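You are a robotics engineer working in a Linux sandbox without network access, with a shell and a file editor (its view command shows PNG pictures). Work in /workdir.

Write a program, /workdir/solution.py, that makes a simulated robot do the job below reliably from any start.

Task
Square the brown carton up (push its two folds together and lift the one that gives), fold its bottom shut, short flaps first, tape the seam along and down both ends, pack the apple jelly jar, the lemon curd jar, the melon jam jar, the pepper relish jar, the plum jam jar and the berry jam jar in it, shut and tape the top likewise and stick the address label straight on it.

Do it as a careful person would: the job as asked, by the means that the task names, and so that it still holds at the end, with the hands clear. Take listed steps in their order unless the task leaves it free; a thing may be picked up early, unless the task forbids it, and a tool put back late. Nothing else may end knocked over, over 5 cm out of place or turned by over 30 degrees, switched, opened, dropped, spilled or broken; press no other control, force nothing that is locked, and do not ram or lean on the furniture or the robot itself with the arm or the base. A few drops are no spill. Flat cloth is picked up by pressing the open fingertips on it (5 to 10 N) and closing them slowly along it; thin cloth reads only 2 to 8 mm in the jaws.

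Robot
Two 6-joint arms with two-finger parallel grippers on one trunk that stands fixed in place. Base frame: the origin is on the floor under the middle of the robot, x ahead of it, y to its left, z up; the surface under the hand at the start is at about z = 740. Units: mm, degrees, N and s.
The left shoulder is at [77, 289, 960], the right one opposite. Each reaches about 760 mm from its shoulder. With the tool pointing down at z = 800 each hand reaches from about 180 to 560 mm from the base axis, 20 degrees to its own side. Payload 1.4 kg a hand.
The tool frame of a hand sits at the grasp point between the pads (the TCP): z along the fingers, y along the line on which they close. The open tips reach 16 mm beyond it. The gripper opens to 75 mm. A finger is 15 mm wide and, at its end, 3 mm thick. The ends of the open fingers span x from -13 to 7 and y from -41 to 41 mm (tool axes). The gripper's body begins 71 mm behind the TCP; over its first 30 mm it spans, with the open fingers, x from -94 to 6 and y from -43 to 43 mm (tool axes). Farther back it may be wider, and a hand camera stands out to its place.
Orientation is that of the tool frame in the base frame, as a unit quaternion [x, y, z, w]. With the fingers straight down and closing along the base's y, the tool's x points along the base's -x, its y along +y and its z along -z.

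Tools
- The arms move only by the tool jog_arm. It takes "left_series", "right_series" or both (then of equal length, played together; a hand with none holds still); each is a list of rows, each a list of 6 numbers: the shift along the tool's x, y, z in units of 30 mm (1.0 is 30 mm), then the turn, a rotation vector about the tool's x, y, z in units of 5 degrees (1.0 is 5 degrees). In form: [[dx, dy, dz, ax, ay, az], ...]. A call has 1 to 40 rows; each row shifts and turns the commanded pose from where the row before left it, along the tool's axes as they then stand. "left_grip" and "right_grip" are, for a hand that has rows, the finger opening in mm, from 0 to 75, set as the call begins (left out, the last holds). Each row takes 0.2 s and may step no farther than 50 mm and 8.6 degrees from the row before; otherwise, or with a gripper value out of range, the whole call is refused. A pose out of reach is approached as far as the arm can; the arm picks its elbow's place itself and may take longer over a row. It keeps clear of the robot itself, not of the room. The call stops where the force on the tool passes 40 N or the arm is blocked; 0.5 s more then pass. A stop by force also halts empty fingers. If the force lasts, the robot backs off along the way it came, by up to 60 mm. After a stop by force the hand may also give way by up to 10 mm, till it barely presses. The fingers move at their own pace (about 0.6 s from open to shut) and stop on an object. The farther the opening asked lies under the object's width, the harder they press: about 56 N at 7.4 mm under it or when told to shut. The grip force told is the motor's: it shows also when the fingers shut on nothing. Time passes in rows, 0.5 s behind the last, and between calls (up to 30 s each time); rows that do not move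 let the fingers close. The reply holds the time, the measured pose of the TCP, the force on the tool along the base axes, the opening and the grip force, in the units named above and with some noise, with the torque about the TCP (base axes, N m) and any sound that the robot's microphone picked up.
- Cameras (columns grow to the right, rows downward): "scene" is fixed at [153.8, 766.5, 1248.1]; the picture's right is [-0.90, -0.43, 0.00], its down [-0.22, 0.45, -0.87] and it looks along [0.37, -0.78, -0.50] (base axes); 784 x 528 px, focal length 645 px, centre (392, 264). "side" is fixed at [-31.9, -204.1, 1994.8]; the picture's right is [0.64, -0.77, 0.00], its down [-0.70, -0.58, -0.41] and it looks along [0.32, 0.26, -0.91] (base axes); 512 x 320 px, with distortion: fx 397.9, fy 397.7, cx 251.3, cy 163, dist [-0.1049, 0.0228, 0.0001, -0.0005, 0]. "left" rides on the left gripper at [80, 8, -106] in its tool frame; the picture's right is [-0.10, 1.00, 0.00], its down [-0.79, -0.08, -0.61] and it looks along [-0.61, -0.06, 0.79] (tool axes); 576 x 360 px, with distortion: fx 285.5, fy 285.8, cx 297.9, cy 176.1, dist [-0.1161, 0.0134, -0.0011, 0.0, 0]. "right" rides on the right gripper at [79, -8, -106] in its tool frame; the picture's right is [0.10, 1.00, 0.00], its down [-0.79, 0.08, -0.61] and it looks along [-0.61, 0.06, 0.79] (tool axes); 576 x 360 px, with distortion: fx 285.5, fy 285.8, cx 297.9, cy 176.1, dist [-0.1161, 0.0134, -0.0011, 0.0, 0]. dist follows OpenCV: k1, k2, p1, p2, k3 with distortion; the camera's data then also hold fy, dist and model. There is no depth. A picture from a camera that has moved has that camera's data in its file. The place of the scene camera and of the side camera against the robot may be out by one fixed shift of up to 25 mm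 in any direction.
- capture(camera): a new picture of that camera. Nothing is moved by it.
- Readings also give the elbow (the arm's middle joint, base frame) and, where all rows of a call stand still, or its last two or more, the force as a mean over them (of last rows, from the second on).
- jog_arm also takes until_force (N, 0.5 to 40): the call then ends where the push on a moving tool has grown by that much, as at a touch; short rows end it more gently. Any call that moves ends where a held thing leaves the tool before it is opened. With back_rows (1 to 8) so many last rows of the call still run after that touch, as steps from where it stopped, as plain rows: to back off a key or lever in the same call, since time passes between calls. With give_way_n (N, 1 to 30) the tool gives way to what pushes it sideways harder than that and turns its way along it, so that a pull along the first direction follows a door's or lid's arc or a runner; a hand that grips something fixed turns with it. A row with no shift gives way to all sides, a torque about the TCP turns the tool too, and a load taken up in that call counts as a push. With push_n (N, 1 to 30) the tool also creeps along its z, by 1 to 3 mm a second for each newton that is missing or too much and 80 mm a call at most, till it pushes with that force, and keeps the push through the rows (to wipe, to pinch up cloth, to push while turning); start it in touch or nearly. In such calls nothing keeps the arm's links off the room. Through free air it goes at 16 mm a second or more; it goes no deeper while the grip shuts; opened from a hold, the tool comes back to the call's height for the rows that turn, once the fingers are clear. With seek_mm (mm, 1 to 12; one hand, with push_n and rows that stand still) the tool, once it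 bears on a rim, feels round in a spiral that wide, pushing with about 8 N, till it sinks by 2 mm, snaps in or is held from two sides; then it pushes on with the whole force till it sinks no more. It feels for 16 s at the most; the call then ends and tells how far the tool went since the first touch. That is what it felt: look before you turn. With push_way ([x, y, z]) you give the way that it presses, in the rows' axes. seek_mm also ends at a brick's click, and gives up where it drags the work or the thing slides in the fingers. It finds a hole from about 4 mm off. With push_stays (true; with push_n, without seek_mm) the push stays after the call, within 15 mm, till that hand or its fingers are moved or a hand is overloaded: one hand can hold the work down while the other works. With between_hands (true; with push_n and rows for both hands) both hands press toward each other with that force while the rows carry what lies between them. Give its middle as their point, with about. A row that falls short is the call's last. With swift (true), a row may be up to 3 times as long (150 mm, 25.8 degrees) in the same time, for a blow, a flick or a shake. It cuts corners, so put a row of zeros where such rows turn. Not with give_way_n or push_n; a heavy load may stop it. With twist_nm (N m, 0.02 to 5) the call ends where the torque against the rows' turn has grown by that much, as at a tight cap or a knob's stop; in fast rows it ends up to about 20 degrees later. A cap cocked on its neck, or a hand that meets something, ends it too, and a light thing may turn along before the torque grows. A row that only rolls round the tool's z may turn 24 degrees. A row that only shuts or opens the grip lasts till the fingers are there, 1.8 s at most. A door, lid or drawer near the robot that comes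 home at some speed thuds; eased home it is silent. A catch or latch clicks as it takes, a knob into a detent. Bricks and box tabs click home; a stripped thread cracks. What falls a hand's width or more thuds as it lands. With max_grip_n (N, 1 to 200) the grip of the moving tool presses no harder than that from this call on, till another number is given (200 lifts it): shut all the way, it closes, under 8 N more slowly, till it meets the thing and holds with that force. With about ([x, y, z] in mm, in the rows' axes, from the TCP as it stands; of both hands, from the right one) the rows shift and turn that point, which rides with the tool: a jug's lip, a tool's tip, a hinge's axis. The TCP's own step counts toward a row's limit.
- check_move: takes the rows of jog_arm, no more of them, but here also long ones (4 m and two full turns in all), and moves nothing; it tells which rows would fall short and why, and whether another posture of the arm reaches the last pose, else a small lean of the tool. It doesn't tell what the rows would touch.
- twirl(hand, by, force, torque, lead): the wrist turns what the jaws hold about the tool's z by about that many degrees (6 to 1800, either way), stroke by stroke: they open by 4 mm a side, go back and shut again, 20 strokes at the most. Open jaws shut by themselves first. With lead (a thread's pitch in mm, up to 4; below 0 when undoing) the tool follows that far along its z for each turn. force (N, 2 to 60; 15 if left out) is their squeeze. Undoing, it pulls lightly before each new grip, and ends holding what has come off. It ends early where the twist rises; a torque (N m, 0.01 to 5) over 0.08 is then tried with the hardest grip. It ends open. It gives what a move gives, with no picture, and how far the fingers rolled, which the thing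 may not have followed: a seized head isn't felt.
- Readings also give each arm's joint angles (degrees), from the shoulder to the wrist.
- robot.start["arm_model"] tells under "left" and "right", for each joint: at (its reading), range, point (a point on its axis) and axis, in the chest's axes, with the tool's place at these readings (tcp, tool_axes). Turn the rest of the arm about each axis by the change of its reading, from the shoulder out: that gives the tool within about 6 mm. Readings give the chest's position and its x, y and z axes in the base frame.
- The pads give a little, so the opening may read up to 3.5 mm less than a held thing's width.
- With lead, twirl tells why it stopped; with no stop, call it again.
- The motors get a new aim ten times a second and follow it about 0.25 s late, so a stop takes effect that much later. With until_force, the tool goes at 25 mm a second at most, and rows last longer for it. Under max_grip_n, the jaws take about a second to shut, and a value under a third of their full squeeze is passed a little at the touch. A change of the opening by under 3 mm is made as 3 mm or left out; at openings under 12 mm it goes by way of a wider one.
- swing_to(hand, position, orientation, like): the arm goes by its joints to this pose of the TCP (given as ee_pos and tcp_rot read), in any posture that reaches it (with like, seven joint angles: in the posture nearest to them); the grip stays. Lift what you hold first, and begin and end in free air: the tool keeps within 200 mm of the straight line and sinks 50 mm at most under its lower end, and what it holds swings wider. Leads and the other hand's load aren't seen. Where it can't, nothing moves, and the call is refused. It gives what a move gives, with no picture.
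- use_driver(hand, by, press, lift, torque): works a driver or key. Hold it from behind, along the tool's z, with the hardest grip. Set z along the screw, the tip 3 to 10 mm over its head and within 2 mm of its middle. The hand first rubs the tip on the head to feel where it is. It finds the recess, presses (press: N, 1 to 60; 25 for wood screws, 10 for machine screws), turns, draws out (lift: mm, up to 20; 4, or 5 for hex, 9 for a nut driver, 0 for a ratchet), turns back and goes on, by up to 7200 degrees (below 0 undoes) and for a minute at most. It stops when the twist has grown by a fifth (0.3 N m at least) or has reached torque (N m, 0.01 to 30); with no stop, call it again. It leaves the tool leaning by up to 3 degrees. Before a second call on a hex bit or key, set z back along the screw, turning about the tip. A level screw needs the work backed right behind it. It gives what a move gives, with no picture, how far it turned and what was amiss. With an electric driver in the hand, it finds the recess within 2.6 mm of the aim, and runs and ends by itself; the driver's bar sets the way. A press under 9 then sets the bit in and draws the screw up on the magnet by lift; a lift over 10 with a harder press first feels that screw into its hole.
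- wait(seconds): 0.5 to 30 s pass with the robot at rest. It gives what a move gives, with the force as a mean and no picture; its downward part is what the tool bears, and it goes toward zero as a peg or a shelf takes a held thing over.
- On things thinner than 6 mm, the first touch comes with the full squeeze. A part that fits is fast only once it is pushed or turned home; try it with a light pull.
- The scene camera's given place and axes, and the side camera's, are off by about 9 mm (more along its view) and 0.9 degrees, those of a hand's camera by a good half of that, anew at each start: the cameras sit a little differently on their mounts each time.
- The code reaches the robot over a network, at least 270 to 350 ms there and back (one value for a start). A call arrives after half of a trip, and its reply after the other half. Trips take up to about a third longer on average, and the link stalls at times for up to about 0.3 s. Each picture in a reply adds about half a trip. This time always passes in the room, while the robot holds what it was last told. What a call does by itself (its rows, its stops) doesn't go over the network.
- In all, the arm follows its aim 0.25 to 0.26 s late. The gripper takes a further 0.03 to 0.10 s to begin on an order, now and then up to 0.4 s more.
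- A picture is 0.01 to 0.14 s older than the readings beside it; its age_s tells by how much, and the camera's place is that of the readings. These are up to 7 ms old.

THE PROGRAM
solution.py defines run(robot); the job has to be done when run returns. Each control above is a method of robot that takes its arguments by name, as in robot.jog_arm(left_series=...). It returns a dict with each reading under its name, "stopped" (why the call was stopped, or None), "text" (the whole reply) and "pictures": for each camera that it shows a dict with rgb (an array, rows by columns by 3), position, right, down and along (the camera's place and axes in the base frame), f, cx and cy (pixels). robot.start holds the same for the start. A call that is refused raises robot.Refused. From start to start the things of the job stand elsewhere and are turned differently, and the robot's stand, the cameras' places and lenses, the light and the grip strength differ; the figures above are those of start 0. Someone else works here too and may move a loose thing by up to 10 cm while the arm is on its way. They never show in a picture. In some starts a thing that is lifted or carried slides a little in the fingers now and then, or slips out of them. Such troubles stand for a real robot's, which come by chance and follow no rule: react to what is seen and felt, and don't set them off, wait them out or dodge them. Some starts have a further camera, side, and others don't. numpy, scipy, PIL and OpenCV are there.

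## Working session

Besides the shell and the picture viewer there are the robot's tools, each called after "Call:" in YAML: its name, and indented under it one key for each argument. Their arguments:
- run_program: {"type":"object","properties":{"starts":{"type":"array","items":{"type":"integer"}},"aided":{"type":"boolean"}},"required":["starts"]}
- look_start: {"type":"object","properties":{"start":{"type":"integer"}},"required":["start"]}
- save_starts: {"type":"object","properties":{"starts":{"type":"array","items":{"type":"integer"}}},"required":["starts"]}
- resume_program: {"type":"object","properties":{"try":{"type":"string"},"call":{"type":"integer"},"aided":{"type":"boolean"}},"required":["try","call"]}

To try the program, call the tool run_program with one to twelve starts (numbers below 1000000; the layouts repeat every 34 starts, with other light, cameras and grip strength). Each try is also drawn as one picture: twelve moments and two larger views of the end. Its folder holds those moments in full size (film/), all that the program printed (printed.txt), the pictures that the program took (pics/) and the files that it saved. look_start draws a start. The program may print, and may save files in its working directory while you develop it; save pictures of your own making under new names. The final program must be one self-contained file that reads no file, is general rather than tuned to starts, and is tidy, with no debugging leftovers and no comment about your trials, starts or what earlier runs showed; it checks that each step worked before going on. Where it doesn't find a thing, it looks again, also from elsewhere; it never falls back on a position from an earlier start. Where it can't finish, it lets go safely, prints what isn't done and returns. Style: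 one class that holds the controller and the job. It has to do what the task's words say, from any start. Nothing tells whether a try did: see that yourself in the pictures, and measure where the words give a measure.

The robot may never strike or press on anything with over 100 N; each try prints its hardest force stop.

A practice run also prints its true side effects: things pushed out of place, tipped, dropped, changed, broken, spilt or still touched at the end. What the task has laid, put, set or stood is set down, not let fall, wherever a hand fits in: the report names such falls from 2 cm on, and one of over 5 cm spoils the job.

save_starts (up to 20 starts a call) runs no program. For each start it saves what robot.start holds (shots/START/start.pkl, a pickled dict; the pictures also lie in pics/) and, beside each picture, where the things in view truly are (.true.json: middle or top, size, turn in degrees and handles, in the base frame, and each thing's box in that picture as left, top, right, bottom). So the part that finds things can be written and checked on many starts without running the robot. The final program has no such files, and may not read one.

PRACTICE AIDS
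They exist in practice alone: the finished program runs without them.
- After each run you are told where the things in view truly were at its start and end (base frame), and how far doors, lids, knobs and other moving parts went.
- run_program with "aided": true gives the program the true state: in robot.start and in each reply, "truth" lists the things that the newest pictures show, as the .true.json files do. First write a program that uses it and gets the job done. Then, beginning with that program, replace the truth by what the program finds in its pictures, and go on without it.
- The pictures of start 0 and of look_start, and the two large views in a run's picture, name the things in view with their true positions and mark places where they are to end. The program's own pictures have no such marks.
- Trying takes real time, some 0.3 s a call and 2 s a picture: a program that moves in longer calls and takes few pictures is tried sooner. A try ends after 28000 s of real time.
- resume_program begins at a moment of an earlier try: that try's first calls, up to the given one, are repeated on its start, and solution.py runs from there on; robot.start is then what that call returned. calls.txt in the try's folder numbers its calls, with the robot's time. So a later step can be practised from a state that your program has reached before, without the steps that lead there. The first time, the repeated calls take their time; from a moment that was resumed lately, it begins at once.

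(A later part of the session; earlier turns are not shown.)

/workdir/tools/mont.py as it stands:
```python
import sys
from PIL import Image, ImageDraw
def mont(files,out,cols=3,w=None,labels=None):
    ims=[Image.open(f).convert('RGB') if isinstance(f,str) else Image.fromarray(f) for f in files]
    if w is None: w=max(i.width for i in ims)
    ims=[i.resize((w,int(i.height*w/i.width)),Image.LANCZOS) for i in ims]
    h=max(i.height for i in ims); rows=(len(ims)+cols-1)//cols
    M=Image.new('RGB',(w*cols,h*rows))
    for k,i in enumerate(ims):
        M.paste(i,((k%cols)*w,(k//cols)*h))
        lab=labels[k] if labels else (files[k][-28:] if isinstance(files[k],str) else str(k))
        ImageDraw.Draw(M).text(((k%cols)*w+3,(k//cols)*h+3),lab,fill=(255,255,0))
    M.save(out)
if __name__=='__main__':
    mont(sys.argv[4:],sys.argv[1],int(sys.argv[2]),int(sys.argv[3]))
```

View /workdir/tmp/m.png

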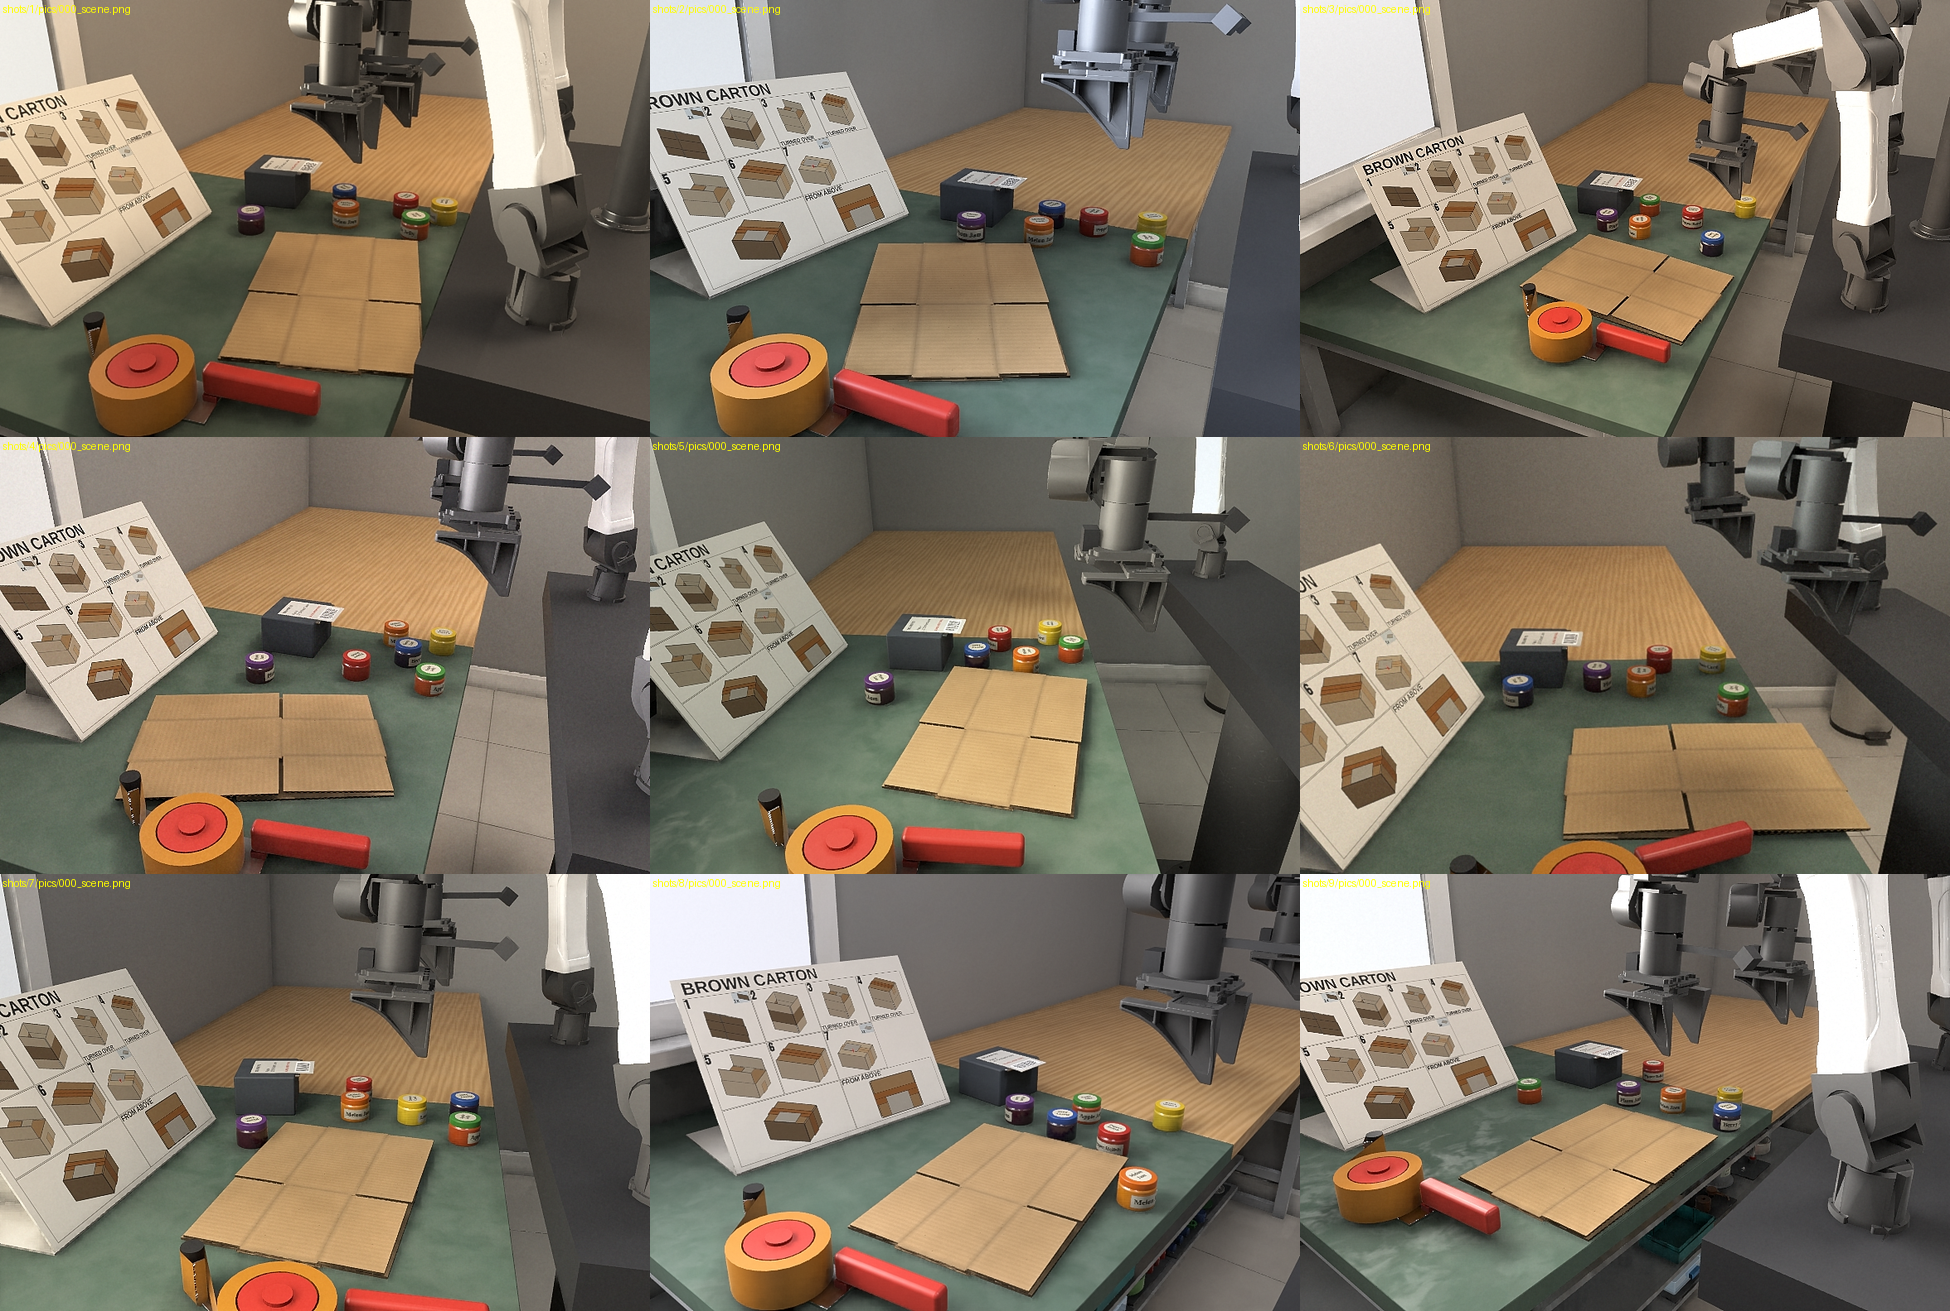

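```bash
cd /workdir; python3 tools/mont.py tmp/m.png 5 400 shots/{10..33}/pics/000_scene.png; python3 tools/mont.py tmp/m2.png 4 500 shots/{0..19}/pics/000_side.png
python3 - <<'E'
import json,glob
names=set()
for s in range(34):
    T={}
    for f in glob.glob(f'/workdir/shots/{s}/pics/*.true.json'):
        for t in json.load(open(f))['things']:
            T[t['name']]=t
            if t['name'] not in names:
                names.add(t['name']); print(s,t)
    if s>=20:
      print(s,[ (k,T[k].get('centre',T[k].get('top')),T[k].get('yaw')) for k in T if k in('brown carton inside','address label') or ('carton' not in k and 'jar' not in k)])
      print('    ',[ (k.split()[0],T[k]['centre'][:2]) for k in T if 'jar' in k])
E
```

```text
0 {'name': 'brown carton', 'centre': [380.0, 230.0, 742.0], 'size': [210.0, 101.0, 4.0], 'yaw': -90.0, 'tilt': 0, 'foot_top_z': [740.0, 743.0]}
0 {'name': 'apple jelly jar', 'centre': [265.0, -85.0, 761.0], 'size': [51.0, 51.0, 43.0], 'yaw': -99.0, 'tilt': 0, 'foot_top_z': [740.0, 783.0], 'box': [274, 222, 291, 241]}
0 {'name': 'brown carton inside', 'top': [335.0, 230.0, 818.0], 'size': [198.0, 138.0], 'yaw': -90.0}
0 {'name': 'lemon curd jar', 'centre': [234.0, -181.0, 761.0], 'size': [51.0, 51.0, 43.0], 'yaw': -174.0, 'tilt': 0, 'foot_top_z': [740.0, 783.0], 'box': [292, 249, 310, 268]}
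0 {'name': 'melon jam jar', 'centre': [347.0, -85.0, 761.0], 'size': [51.0, 51.0, 43.0], 'yaw': -81.0, 'tilt': 0, 'foot_top_z': [740.0, 783.0], 'box': [290, 203, 306, 221]}
0 {'name': 'pepper relish jar', 'centre': [356.0, -225.0, 761.0], 'size': [51.0, 51.0, 43.0], 'yaw': -9.0, 'tilt': 0, 'foot_top_z': [740.0, 783.0]}
0 {'name': 'plum jam jar', 'centre': [450.0, -66.0, 761.0], 'size': [51.0, 51.0, 43.0], 'yaw': -143.0, 'tilt': 0, 'foot_top_z': [740.0, 783.0], 'box': [304, 177, 319, 195]}
0 {'name': 'berry jam jar', 'centre': [552.0, 11.0, 761.0], 'size': [51.0, 51.0, 43.0], 'yaw': 52.0, 'tilt': 0, 'foot_top_z': [740.0, 783.0], 'box': [303, 143, 319, 160]}
0 {'name': 'address label', 'centre': [550.0, -160.0, 815.0], 'size': [76.0, 114.0, 0.0], 'yaw': -90.0, 'tilt': 0, 'foot_top_z': [814.0, 816.0]}
0 {'name': 'brown carton back bottom flap', 'centre': [291.0, 80.0, 751.0], 'handles': [[261.0, 46.0, 751.0]], 'moves': 'turns', 'axis': [0.0, -1.0, 0.0], 'pivot': [329.0, 80.0, 751.0], 'now': 0.0, 'shut_open': [90.0, 0.0], 'box': [217, 170, 278, 223]}
0 {'name': 'brown carton back wall', 'centre': [380.0, 80.0, 751.0], 'moves': 'turns', 'axis': [-1.0, 0.0, 0.0], 'pivot': [380.0, -25.0, 749.0], 'now': 178.0, 'shut_open': [90.0, 0.0], 'box': [230, 149, 299, 207]}
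0 {'name': 'brown carton right bottom flap', 'centre': [295.0, 50.0, 744.0], 'handles': [[265.0, 74.0, 744.0]], 'moves': 'turns', 'axis': [0.0, 1.0, -0.03], 'pivot': [333.0, 50.0, 744.0], 'now': -0.0, 'shut_open': [90.0, 0.0]}
0 {'name': 'brown carton right wall', 'centre': [380.0, 50.0, 744.0], 'moves': 'turns', 'axis': [-1.0, 0.0, 0.0], 'pivot': [380.0, 125.0, 743.0], 'now': 2.0, 'shut_open': [90.0, 0.0]}
0 {'name': 'brown carton front bottom flap', 'centre': [291.0, 230.0, 742.0], 'handles': [[261.0, 264.0, 742.0]], 'moves': 'turns', 'axis': [0.0, 1.0, 0.0], 'pivot': [329.0, 230.0, 742.0], 'now': 0.0, 'shut_open': [90.0, 0.0], 'box': [185, 161, 231, 196]}
0 {'name': 'brown carton back top flap', 'centre': [469.0, 80.0, 751.0], 'handles': [[499.0, 80.0, 751.0]], 'moves': 'turns', 'axis': [0.0, 1.0, 0.0], 'pivot': [431.0, 80.0, 751.0], 'now': 0.0, 'shut_open': [90.0, 0.0], 'box': [254, 144, 311, 183]}
0 {'name': 'brown carton left bottom flap', 'centre': [295.0, 260.0, 748.0], 'handles': [[265.0, 236.0, 749.0]], 'moves': 'turns', 'axis': [0.0, -1.0, 0.03], 'pivot': [333.0, 260.0, 748.0], 'now': 0.0, 'shut_open': [90.0, 0.0], 'box': [186, 145, 231, 184]}
1 {'name': 'brown carton left wall', 'centre': [311.0, 269.0, 748.0], 'moves': 'turns', 'axis': [-0.97, -0.24, 0.0], 'pivot': [329.0, 196.0, 749.0], 'now': 2.0, 'shut_open': [90.0, 0.0], 'box': [172, 154, 227, 193]}
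2 {'name': 'brown carton left top flap', 'centre': [523.0, 351.0, 748.0], 'handles': [[549.0, 366.0, 748.0]], 'moves': 'turns', 'axis': [-0.48, 0.88, -0.03], 'pivot': [490.0, 333.0, 748.0], 'now': 0.0, 'shut_open': [90.0, 0.0], 'box': [150, 131, 200, 177]}
3 {'name': 'brown carton front top flap', 'centre': [431.0, 326.0, 742.0], 'handles': [[434.0, 356.0, 742.0]], 'moves': 'turns', 'axis': [0.99, -0.11, 0.0], 'pivot': [426.0, 289.0, 742.0], 'now': 0.0, 'shut_open': [90.0, 0.0], 'box': [214, 187, 250, 234]}
4 {'name': 'label feeder', 'centre': [632.0, -119.0, 777.0], 'size': [120.0, 118.0, 75.0], 'yaw': -89.0, 'tilt': 0, 'foot_top_z': [740.0, 815.0], 'box': [201, 72, 249, 123]}
6 {'name': 'brown carton right top flap', 'centre': [334.0, 15.0, 744.0], 'handles': [[333.0, -15.0, 744.0]], 'moves': 'turns', 'axis': [-1.0, 0.03, 0.03], 'pivot': [335.0, 53.0, 744.0], 'now': -0.0, 'shut_open': [90.0, 0.0]}
20 [('brown carton inside', [385.0, 76.0, 818.0], -106.0), ('address label', [601.0, -248.0, 815.0], -84.0)]
     [('apple', [292.0, -207.0]), ('lemon', [303.0, -294.0]), ('melon', [394.0, -239.0]), ('pepper', [475.0, -313.0]), ('plum', [512.0, -210.0]), ('berry', [609.0, -82.0])]
21 [('brown carton inside', [280.0, 254.0, 818.0], -67.0), ('address label', [542.0, -65.0, 815.0], -86.0)]
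     [('apple', [234.0, -20.0]), ('lemon', [243.0, -105.0]), ('melon', [602.0, 98.0]), ('pepper', [349.0, -92.0]), ('plum', [385.0, -13.0]), ('berry', [454.0, -82.0])]
22 [('brown carton inside', [385.0, 230.0, 818.0], -90.0), ('address label', [600.0, -160.0, 815.0], -90.0)]
     [('apple', [315.0, -85.0]), ('lemon', [506.0, -85.0]), ('melon', [316.0, -232.0]), ('pepper', [478.0, -168.0]), ('plum', [604.0, 31.0]), ('berry', [388.0, -63.0])]
23 [('brown carton inside', [426.0, 200.0, 818.0], -81.0), ('address label', [646.0, -161.0, 815.0], -89.0)]
     [('apple', [314.0, -82.0]), ('lemon', [284.0, -173.0]), ('melon', [397.0, -85.0]), ('pepper', [266.0, 100.0]), ('plum', [396.0, -183.0]), ('berry', [519.0, -74.0])]
24 [('brown carton inside', [485.0, 280.0, 818.0], -90.0), ('address label', [700.0, -110.0, 815.0], -90.0)]
     [('apple', [389.0, -29.0]), ('lemon', [367.0, -136.0]), ('melon', [711.0, 84.0]), ('pepper', [497.0, -115.0]), ('plum', [565.0, -9.0]), ('berry', [604.0, -104.0])]
25 [('brown carton inside', [299.0, 158.0, 818.0], -71.0), ('address label', [643.0, -217.0, 815.0], -92.0)]
     [('apple', [483.0, -269.0]), ('lemon', [390.0, -282.0]), ('melon', [299.0, -136.0]), ('pepper', [610.0, -84.0]), ('plum', [413.0, -145.0]), ('berry', [522.0, -161.0])]
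26 [('brown carton inside', [498.0, 160.0, 818.0], -109.0), ('address label', [661.0, -192.0, 815.0], -107.0)]
     [('apple', [388.0, -181.0]), ('lemon', [348.0, -268.0]), ('melon', [676.0, -15.0]), ('pepper', [431.0, -279.0]), ('plum', [501.0, -145.0]), ('berry', [540.0, -240.0])]
27 [('brown carton inside', [494.0, 102.0, 818.0], 88.0), ('address label', [646.0, -159.0, 815.0], -87.0)]
     [('apple', [413.0, -56.0]), ('lemon', [355.0, -156.0]), ('melon', [596.0, -39.0]), ('pepper', [462.0, -175.0]), ('plum', [500.0, -88.0]), ('berry', [565.0, -219.0])]
28 [('brown carton inside', [418.0, 216.0, 818.0], -107.0), ('address label', [593.0, -167.0, 815.0], -86.0)]
     [('apple', [259.0, -235.0]), ('lemon', [263.0, -163.0]), ('melon', [570.0, 9.0]), ('pepper', [340.0, -95.0]), ('plum', [505.0, -107.0]), ('berry', [505.0, -213.0])]
29 [('brown carton inside', [501.0, 241.0, 818.0], -111.0), ('address label', [639.0, -79.0, 815.0], -85.0)]
     [('apple', [349.0, -104.0]), ('lemon', [364.0, -197.0]), ('melon', [462.0, -57.0]), ('pepper', [456.0, -161.0]), ('plum', [542.0, -101.0]), ('berry', [539.0, -176.0])]
30 [('brown carton inside', [485.0, 157.0, 818.0], -120.0), ('address label', [649.0, -175.0, 815.0], -91.0)]
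     [('apple', [553.0, -124.0]), ('lemon', [348.0, -276.0]), ('melon', [377.0, -104.0]), ('pepper', [472.0, -169.0]), ('plum', [696.0, -45.0]), ('berry', [512.0, -264.0])]
31 [('brown carton inside', [471.0, 152.0, 818.0], -120.0), ('address label', [643.0, -215.0, 815.0], -88.0)]
     [('apple', [558.0, -206.0]), ('lemon', [347.0, -198.0]), ('melon', [451.0, -219.0]), ('pepper', [379.0, -275.0]), ('plum', [532.0, -292.0]), ('berry', [657.0, 12.0])]
32 [('brown carton inside', [385.0, 130.0, 818.0], -90.0), ('address label', [510.0, -253.0, 815.0], -70.0), ('label feeder', [535.0, -244.0, 777.0], -70.0)]
     [('apple', [306.0, -186.0]), ('lemon', [319.0, -269.0]), ('melon', [392.0, -155.0]), ('pepper', [397.0, -278.0]), ('plum', [628.0, -108.0]), ('berry', [265.0, -74.0])]
33 [('brown carton inside', [441.0, 178.0, 818.0], -97.0), ('address label', [576.0, -157.0, 815.0], -103.0)]
     [('apple', [286.0, -144.0]), ('lemon', [298.0, -228.0]), ('melon', [629.0, 50.0]), ('pepper', [401.0, -183.0]), ('plum', [457.0, -108.0]), ('berry', [481.0, -218.0])]
```

View /workdir/tmp/m.png

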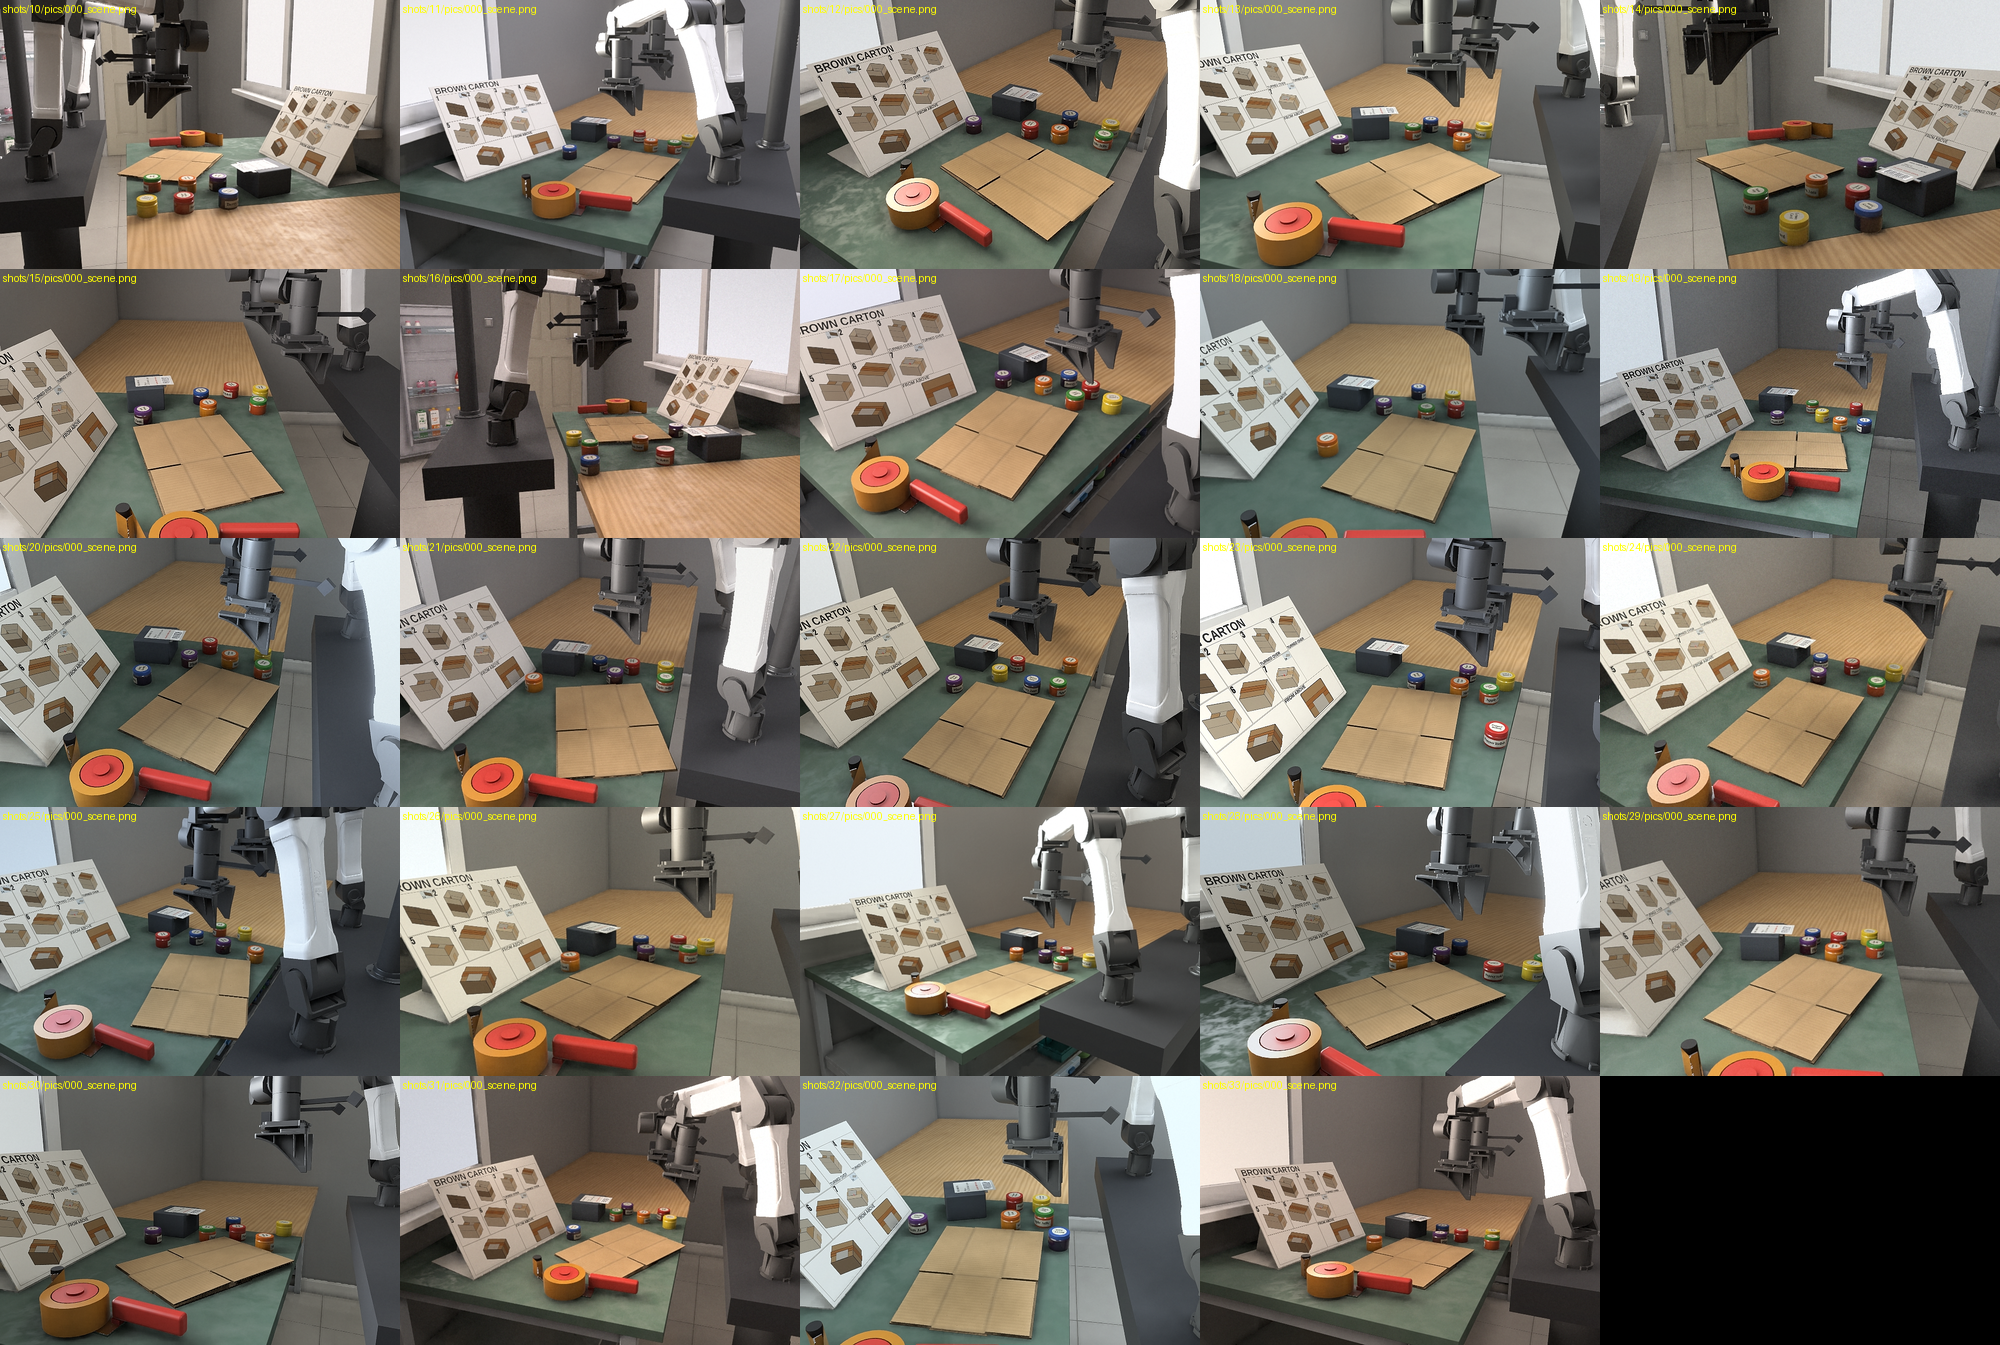

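View /workdir/tmp/m2.png

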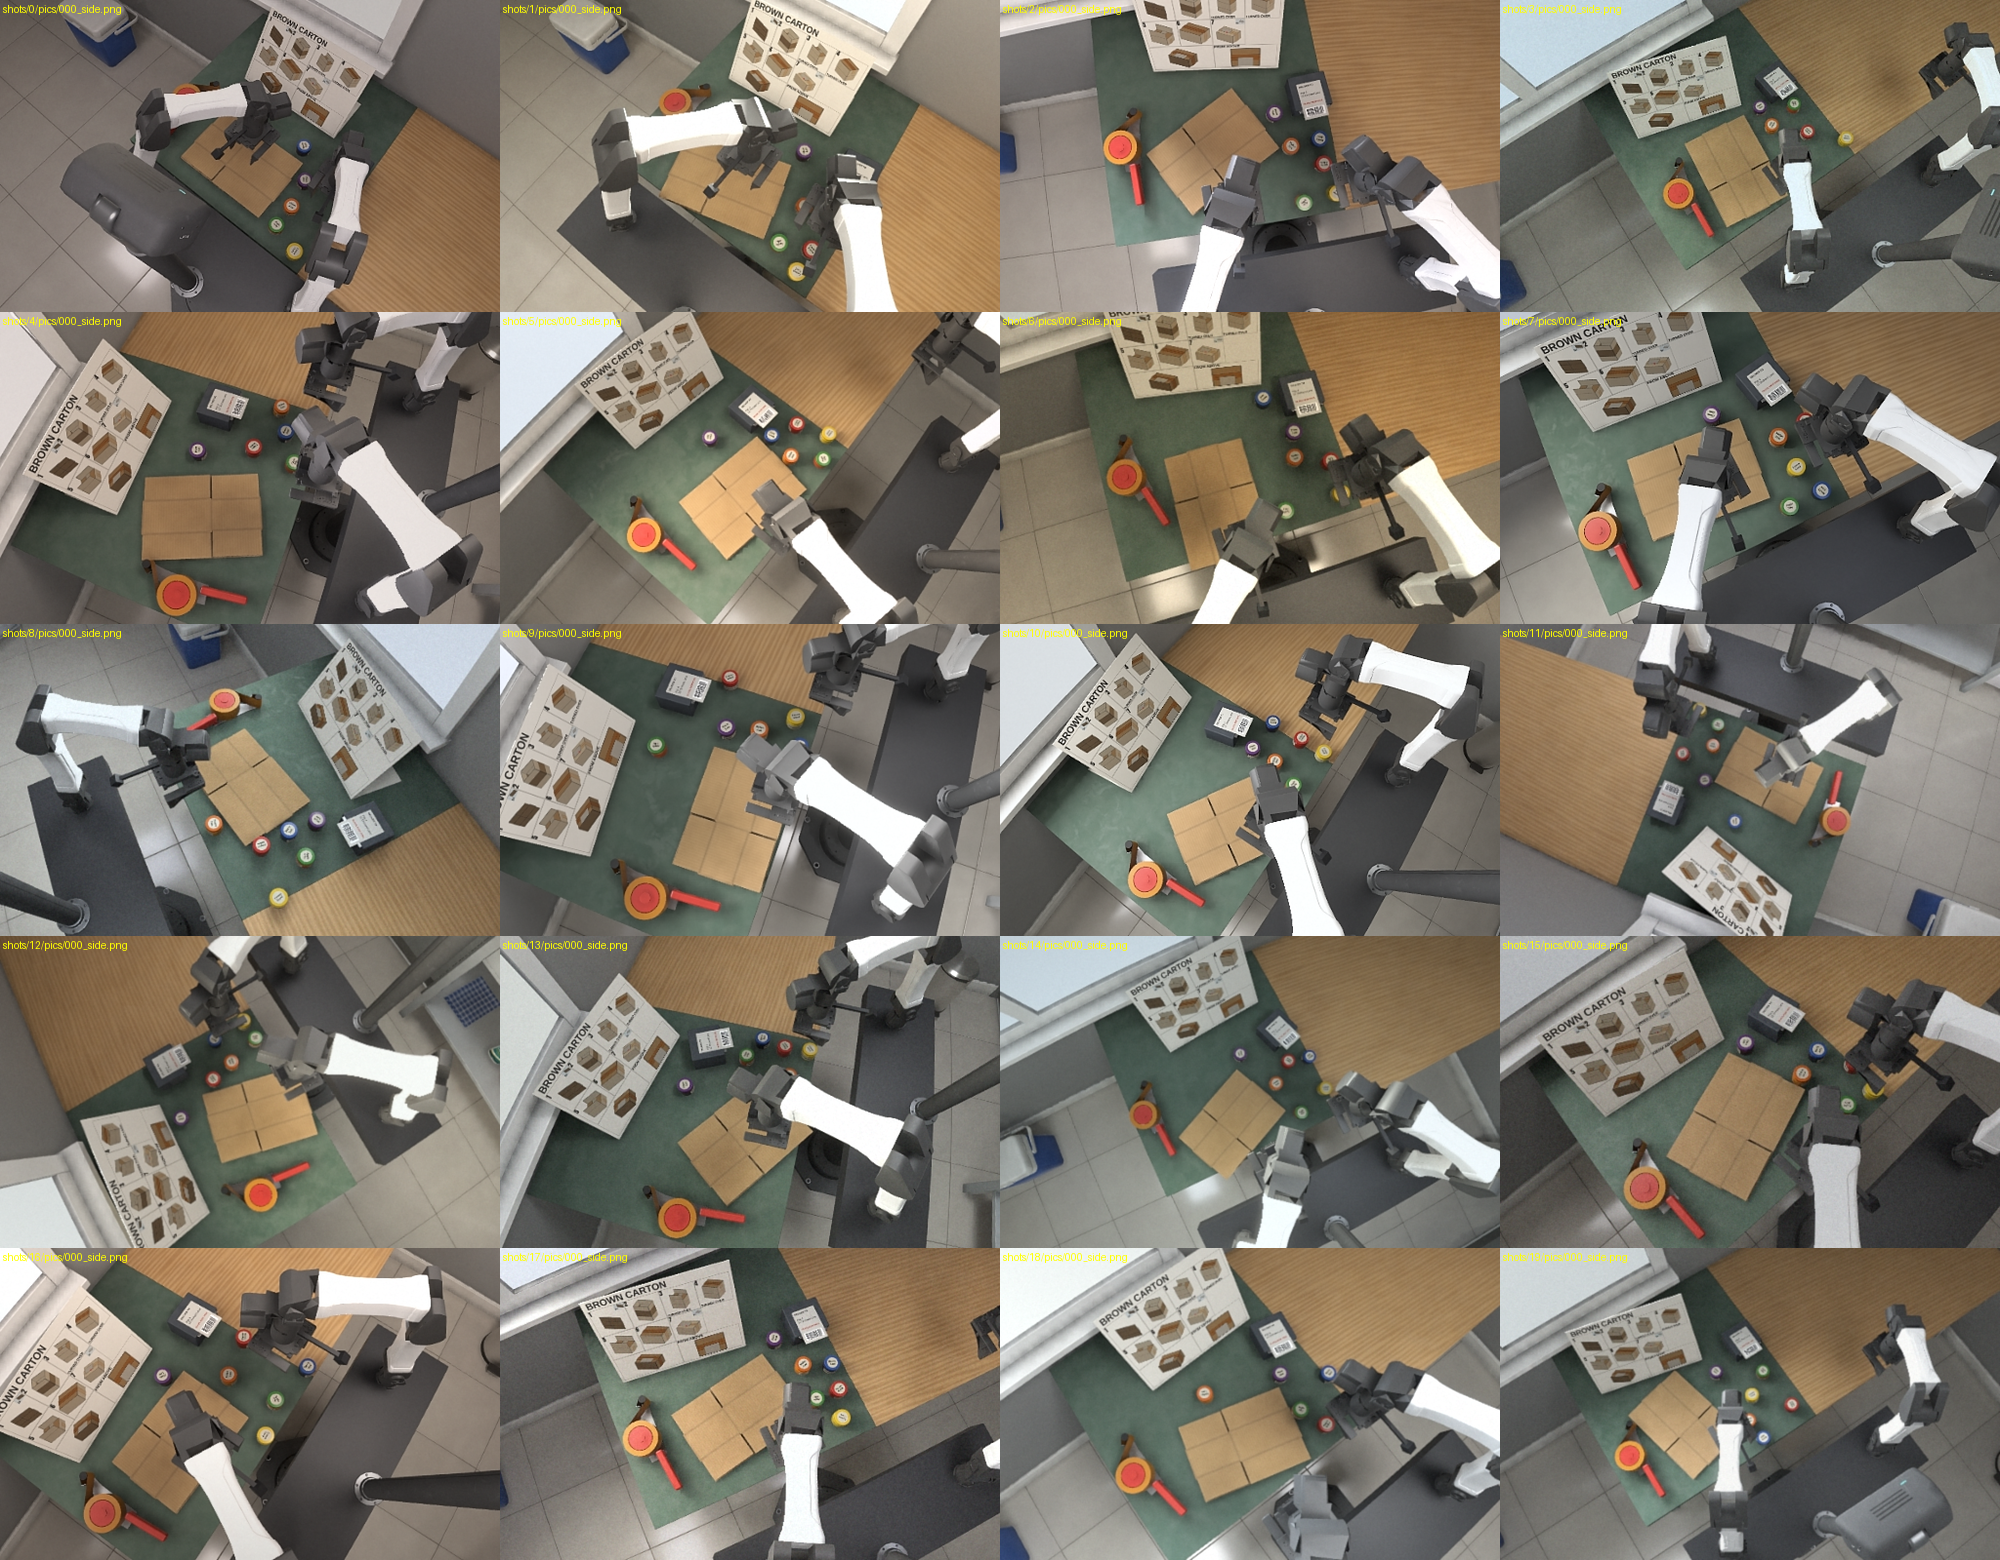

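```bash
cd /workdir; cat > solution.py <<'E'
import numpy as np, time, os, sys
from scipy.spatial.transform import Rotation as Rot
def frame(z, y):
    z=np.array(z,float); z/=np.linalg.norm(z); y=np.array(y,float); y-=z*(y@z); y/=np.linalg.norm(y)
    return np.column_stack([np.cross(y,z),y,z])
def run(robot):
    print(os.getcwd(), os.listdir('.'), sys.version, [a for a in dir(robot) if not a.startswith('_')])
    print(os.path.exists('/workdir/tools/mont.py'))
    r=robot.start
    def sw(h,p,R):
        t=time.time()
        try:
            r=robot.swing_to(hand=h,position=list(map(float,p)),orientation=Rot.from_matrix(R).as_quat().tolist())
            print(h,p,r['text'],list(r.get('pictures',{})),time.time()-t)
        except robot.Refused as e: print('refused',e)
    def cap(c):
        t=time.time(); r=robot.capture(camera=c); print(c,r['text'],list(r.keys()),time.time()-t, r.get('truth'))
    sw('left',[560,200,930],frame([1,0,0.1],[0,1,0]))
    cap('left'); cap('scene')
    sw('left',[450,480,950],frame([-0.3,0,-1],[0,1,0]))
    cap('left'); cap('scene'); cap('side')
    sw('left',[520,480,900],frame([-0.5,0,-1],[0,1,0]))
    cap('left')
    t=time.time()
    r=robot.jog_arm(left_series=[[0,0,-0.3,0,0,0]]*5)
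    print(r['text'],list(r.get('pictures',{})),time.time()-t)
    t=time.time()
    r=robot.check_move(left_series=[[0,0,-0.3,0,0,0]]*5)
    print(r['text'],time.time()-t)
E
```

```text
(no output)
```

Call:
run_program:
  starts: [0]
  aided: true

```text
start 0: the program ran to its end; ended at 9 s after 11 calls; force stops 0; side effects: none; picture: runs/003_start0/film.png
truly, at the start (base frame, mm): brown carton middle [380.0, 230.0, 742.0], turned -90.0 degrees; apple jelly jar middle [265.0, -85.0, 761.0], turned -99.0 degrees; brown carton inside top [335.0, 230.0, 818.0], turned -90.0 degrees; lemon curd jar middle [234.0, -181.0, 761.0], turned -174.0 degrees; melon jam jar middle [347.0, -85.0, 761.0], turned -81.0 degrees; pepper relish jar middle [356.0, -225.0, 761.0], turned -9.0 degrees; plum jam jar middle [450.0, -66.0, 761.0], turned -143.0 degrees; berry jam jar middle [552.0, 11.0, 761.0], turned 52.0 degrees; address label middle [550.0, -160.0, 815.0], turned -90.0 degrees; brown carton back bottom flap middle [291.0, 80.0, 751.0], turned to 0.0 degrees (shut 90.0, open 0.0); brown carton back wall middle [380.0, 80.0, 751.0], turned to 178.0 degrees (shut 90.0, open 0.0); brown carton right bottom flap middle [295.0, 50.0, 744.0], turned to -0.0 degrees (shut 90.0, open 0.0); brown carton right wall middle [380.0, 50.0, 744.0], turned to 2.0 degrees (shut 90.0, open 0.0); brown carton front bottom flap middle [291.0, 230.0, 742.0], turned to 0.0 degrees (shut 90.0, open 0.0); brown carton back top flap middle [469.0, 80.0, 751.0], turned to 0.0 degrees (shut 90.0, open 0.0); brown carton left bottom flap middle [295.0, 260.0, 748.0], turned to 0.0 degrees (shut 90.0, open 0.0)
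truly, at the end (base frame, mm): brown carton middle [380.0, 230.0, 742.0], turned -90.0 degrees; apple jelly jar middle [265.0, -85.0, 761.0], turned -99.0 degrees; brown carton inside top [335.0, 230.0, 818.0], turned -90.0 degrees; lemon curd jar middle [234.0, -181.0, 761.0], turned -174.0 degrees; melon jam jar middle [347.0, -85.0, 761.0], turned -81.0 degrees; pepper relish jar middle [356.0, -225.0, 761.0], turned -9.0 degrees; plum jam jar middle [450.0, -66.0, 761.0], turned -143.0 degrees; berry jam jar middle [552.0, 11.0, 761.0], turned 52.0 degrees; address label middle [550.0, -160.0, 815.0], turned -90.0 degrees; brown carton front top flap middle [469.0, 230.0, 742.0], turned to 0.0 degrees (shut 90.0, open 0.0); brown carton left top flap middle [465.0, 260.0, 748.0], turned to 0.0 degrees (shut 90.0, open 0.0); brown carton back top flap middle [469.0, 80.0, 751.0], turned to 0.0 degrees (shut 90.0, open 0.0); carton leaflet middle [759.0, 160.0, 873.0], turned -90.0 degrees; brown carton left wall middle [380.0, 260.0, 748.0], turned to 2.0 degrees (shut 90.0, open 0.0); brown carton right top flap middle [465.0, 50.0, 744.0], turned to -0.0 degrees (shut 90.0, open 0.0); brown carton back wall middle [380.0, 80.0, 751.0], turned to 178.0 degrees (shut 90.0, open 0.0)
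truly, parts that move: brown carton back bottom flap turns from 90 (shut) to 0 (open) degrees: 0 at the start, 0 to 0 on the way, 0 at the end; brown carton back wall turns from 90 (shut) to 0 (open) degrees: 178 at the start, 178 to 178 on the way, 178 at the end; brown carton right bottom flap turns from 90 (shut) to 0 (open) degrees: -0 at the start, -0 to -0 on the way, -0 at the end; brown carton right wall turns from 90 (shut) to 0 (open) degrees: 2 at the start, 2 to 2 on the way, 2 at the end; brown carton front bottom flap turns from 90 (shut) to 0 (open) degrees: 0 at the start, 0 to 0 on the way, 0 at the end; brown carton back top flap turns from 90 (shut) to 0 (open) degrees: 0 at the start, 0 to 0 on the way, 0 at the end; brown carton left bottom flap turns from 90 (shut) to 0 (open) degrees: 0 at the start, 0 to 0 on the way, 0 at the end; brown carton front top flap turns from 90 (shut) to 0 (open) degrees: 0 at the start, 0 to 0 on the way, 0 at the end
aw': -90.0, 'tilt': 0, 'foot_top_z': [740.0, 1005.0]}, {'name': 'brown carton front top flap', 'centre': [469.0, 230.0, 742.0], 'handles': [[499.0, 230.0, 742.0]], 'moves': 'turns', 'axis': [0.0, -1.0, 0.0], 'pivot': [431.0, 230.0, 742.0], 'now': 0.0, 'shut_open': [90.0, 0.0]}, {'name': 'brown carton left top flap', 'centre': [465.0, 260.0, 748.0], 'handles': [[495.0, 260.0, 748.0]], 'moves': 'turns', 'axis': [0.0, 1.0, -0.03], 'pivot': [427.0, 260.0, 748.0], 'now': 0.0, 'shut_open': [90.0, 0.0]}, {'name': 'brown carton back top flap', 'centre': [469.0, 80.0, 751.0], 'handles': [[499.0, 80.0, 751.0]], 'moves': 'turns', 'axis': [0.0, 1.0, 0.0], 'pivot': [431.0, 80.0, 751.0], 'now': 0.0, 'shut_open': [90.0, 0.0]}, {'name': 'brown carton right top flap', 'centre': [465.0, 50.0, 744.0], 'handles': [[495.0,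 50.0, 744.0]], 'moves': 'turns', 'axis': [0.0, -1.0, 0.03], 'pivot': [427.0, 50.0, 744.0], 'now': -0.0, 'shut_open': [90.0, 0.0]}, {'name': 'brown carton left wall', 'centre': [380.0, 260.0, 748.0], 'moves': 'turns', 'axis': [-1.0, 0.0, 0.0], 'pivot': [380.0, 185.0, 749.0], 'now': 2.0, 'shut_open': [90.0, 0.0]}, {'name': 'brown carton back wall', 'centre': [380.0, 80.0, 751.0], 'moves': 'turns', 'axis': [-1.0, 0.0, 0.0], 'pivot': [380.0, -25.0, 749.0], 'now': 178.0, 'shut_open': [90.0, 0.0]}]
clock: 7.9
left_ee_pos: [537.4, 201.3, 917.8]
left_tcp_rot: [0.001, 0.685, 0.0, 0.728]
left_ft_force: [2.8, -1.0, -2.9]
left_ft_torque: [-0.01, 0.1, -0.04]
left_opening: 74.9
left_grasp_force: 0.0
left_joint angles: [17.7, 32.4, 0.0, 140.8, -86.8, 107.5, -1.2]
left_elbow: [214.1, 250.9, 1183.0]
left hand out of reach, approached as far as the arm can: row 4 (row 4: joint 4 at its end (1 is at the shoulder); short by 10.0 mm and 1.0 degrees)
right_ee_pos: [355.5, -168.5, 955.0]
right_tcp_rot: [-0.005, 1.0, 0.006, 0.0]
right_ft_force: [0.5, 0.3, -0.2]
right_ft_torque: [-0.01, 0.04, 0.03]
right_opening: 74.9
right_grasp_force: 0.1
right_joint angles: [20.9, 20.2, 0.0, 86.4, 73.2, 89.4, 20.5]
right_elbow: [164.0, -260.1, 1207.9]
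left joints allow a turn about the tool's z of: [40.0, -20.0]
chest position: [0.1, -0.0, 960.1]
chest axes: [[1.0, 0.0, 0.0], [0.0, 1.0, 0.0], [0.0, 0.0, 1.0]] [] 1.067042350769043
left hand would fall short: row 2, 4 (row 2: joint 4 at its end (1 is at the shoulder); short by 10.0 mm and 0.0 degrees; no clear posture reaches the last pose from here; it does with the tool turned by [1.0, 11.0, -11.0] degrees about the base axes) 0.4368019104003906
```

```bash
cd /workdir; ls -R runs/003_start0; cat runs/003_start0/calls.txt | cut -c1-300; cut -c1-400 runs/003_start0/printed.txt | head -70
```

```text
runs/003_start0:
calls.txt
film
film.png
pics
printed.txt
solution.py

runs/003_start0/film:
00_0s.png
01_0s.png
02_3s.png
03_3s.png
04_3s.png
05_3s.png
06_5s.png
07_5s.png
08_5s.png
09_5s.png
10_9s.png
11_9s.png

runs/003_start0/pics:
000_left.json
000_left.png
000_right.json
000_right.png
000_scene.json
000_scene.png
000_side.json
000_side.png
002_left.json
002_left.png
003_scene.json
003_scene.png
005_left.json
005_left.png
006_scene.json
006_scene.png
007_side.json
007_side.png
009_left.json
009_left.png
1 2.1 s swing_to
2 2.5 s capture
3 3.1 s capture
4 4.0 s capture
5 4.5 s capture
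6 5.0 s capture
7 6.0 s capture
8 7.9 s jog_arm
9 8.3 s check_move
/workdir/runs/003_start0 ['.link', 'solution.py', 'printed.txt', 'pics'] 3.13.15 (main, Aug  5 2026, 12:25:43) [GCC 15.3.0] ['Refused', 'start']
True
left [560, 200, 930] clock: 2.1
left_ee_pos: [561.3, 191.9, 921.6]
left_tcp_rot: [0.007, 0.693, -0.012, 0.721]
left_ft_force: [0.9, -1.6, 2.1]
left_ft_torque: [-0.03, 0.05, -0.03]
left_opening: 74.9
left_grasp_force: 0.0
left_joint angles: [17.3, 32.8, 0.0, 134.6, -79.8, 105.8, -0.3]
left_elbow: [216.1, 251.9, 1181.9]
right_ee_pos: [355.5, -168.4, 955.0]
right_tcp_rot: [-0.005, 1.0, 0.006, 0.0]
right_ft_force: [0.8, -0.2, 0.4]
right_ft_torque: [0.0, 0.0, -0.01]
right_opening: 74.9
right_grasp_force: 0.0
right_joint angles: [20.9, 20.2, 0.0, 86.4, 73.2, 89.4, 20.5]
right_elbow: [164.0, -260.1, 1207.9]
chest position: [0.1, -0.0, 960.1]
chest axes: [[1.0, 0.0, 0.0], [0.0, 1.0, 0.0], [0.0, 0.0, 1.0]] [] 1.7973031997680664
left taken ['stopped', 'text', 'taken', 'truth', 'pictures'] 1.0291695594787598 [{'name': 'brown carton', 'centre': [380.0, 230.0, 742.0], 'size': [210.0, 101.0, 4.0], 'yaw': -90.0, 'tilt': 0, 'foot_top_z': [740.0, 743.0]}, {'name': 'apple jelly jar', 'centre': [265.0, -85.0, 761.0], 'size': [51.0, 51.0, 43.0], 'yaw': -99.0, 'tilt': 0, 'foot_top_z': [740.0, 783.0]}, {'name': 'brown carton inside',
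scene taken ['stopped', 'text', 'taken', 'truth', 'pictures'] 1.1086151599884033 [{'name': 'brown carton', 'centre': [380.0, 230.0, 742.0], 'size': [210.0, 101.0, 4.0], 'yaw': -90.0, 'tilt': 0, 'foot_top_z': [740.0, 743.0]}, {'name': 'apple jelly jar', 'centre': [265.0, -85.0, 761.0], 'size': [51.0, 51.0, 43.0], 'yaw': -99.0, 'tilt': 0, 'foot_top_z': [740.0, 783.0]}, {'name': 'brown carton inside'
refused it found no way there; nothing moved
left taken ['stopped', 'text', 'taken', 'truth', 'pictures'] 0.7112858295440674 [{'name': 'brown carton', 'centre': [380.0, 230.0, 742.0], 'size': [210.0, 101.0, 4.0], 'yaw': -90.0, 'tilt': 0, 'foot_top_z': [740.0, 743.0]}, {'name': 'apple jelly jar', 'centre': [265.0, -85.0, 761.0], 'size': [51.0, 51.0, 43.0], 'yaw': -99.0, 'tilt': 0, 'foot_top_z': [740.0, 783.0]}, {'name': 'brown carton inside',
scene taken ['stopped', 'text', 'taken', 'truth', 'pictures'] 1.1908471584320068 [{'name': 'brown carton', 'centre': [380.0, 230.0, 742.0], 'size': [210.0, 101.0, 4.0], 'yaw': -90.0, 'tilt': 0, 'foot_top_z': [740.0, 743.0]}, {'name': 'apple jelly jar', 'centre': [265.0, -85.0, 761.0], 'size': [51.0, 51.0, 43.0], 'yaw': -99.0, 'tilt': 0, 'foot_top_z': [740.0, 783.0]}, {'name': 'brown carton inside'
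side taken ['stopped', 'text', 'taken', 'truth', 'pictures'] 0.9109759330749512 [{'name': 'brown carton', 'centre': [380.0, 230.0, 742.0], 'size': [210.0, 101.0, 4.0], 'yaw': -90.0, 'tilt': 0, 'foot_top_z': [740.0, 743.0]}, {'name': 'apple jelly jar', 'centre': [265.0, -85.0, 761.0], 'size': [51.0, 51.0, 43.0], 'yaw': -99.0, 'tilt': 0, 'foot_top_z': [740.0, 783.0]}, {'name': 'brown carton inside',
refused it found no way there; nothing moved
left taken ['stopped', 'text', 'taken', 'truth', 'pictures'] 0.8239874839782715 [{'name': 'brown carton', 'centre': [380.0, 230.0, 742.0], 'size': [210.0, 101.0, 4.0], 'yaw': -90.0, 'tilt': 0, 'foot_top_z': [740.0, 743.0]}, {'name': 'apple jelly jar', 'centre': [265.0, -85.0, 761.0], 'size': [51.0, 51.0, 43.0], 'yaw': -99.0, 'tilt': 0, 'foot_top_z': [740.0, 783.0]}, {'name': 'brown carton inside',
clock: 7.9
left_ee_pos: [537.4, 201.3, 917.8]
left_tcp_rot: [0.001, 0.685, 0.0, 0.728]
left_ft_force: [2.8, -1.0, -2.9]
left_ft_torque: [-0.01, 0.1, -0.04]
left_opening: 74.9
left_grasp_force: 0.0
left_joint angles: [17.7, 32.4, 0.0, 140.8, -86.8, 107.5, -1.2]
left_elbow: [214.1, 250.9, 1183.0]
left hand out of reach, approached as far as the arm can: row 4 (row 4: joint 4 at its end (1 is at the shoulder); short by 10.0 mm and 1.0 degrees)
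right_ee_pos: [355.5, -168.5, 955.0]
right_tcp_rot: [-0.005, 1.0, 0.006, 0.0]
right_ft_force: [0.5, 0.3, -0.2]
right_ft_torque: [-0.01, 0.04, 0.03]
right_opening: 74.9
right_grasp_force: 0.1
right_joint angles: [20.9, 20.2, 0.0, 86.4, 73.2, 89.4, 20.5]
right_elbow: [164.0, -260.1, 1207.9]
left joints allow a turn about the tool's z of: [40.0, -20.0]
chest position: [0.1, -0.0, 960.1]
chest axes: [[1.0, 0.0, 0.0], [0.0, 1.0, 0.0], [0.0, 0.0, 1.0]] [] 1.067042350769043
left hand would fall short: row 2, 4 (row 2: joint 4 at its end (1 is at the shoulder); short by 10.0 mm and 0.0 degrees; no clear posture reaches the last pose from here; it does with the tool turned by [1.0, 11.0, -11.0] degrees about the base axes) 0.4368019104003906
```

```bash
cd /workdir; python3 tools/mont.py tmp/m.png 2 900 runs/003_start0/pics/{002_left,003_scene}.png
```

```text
(no output)
```

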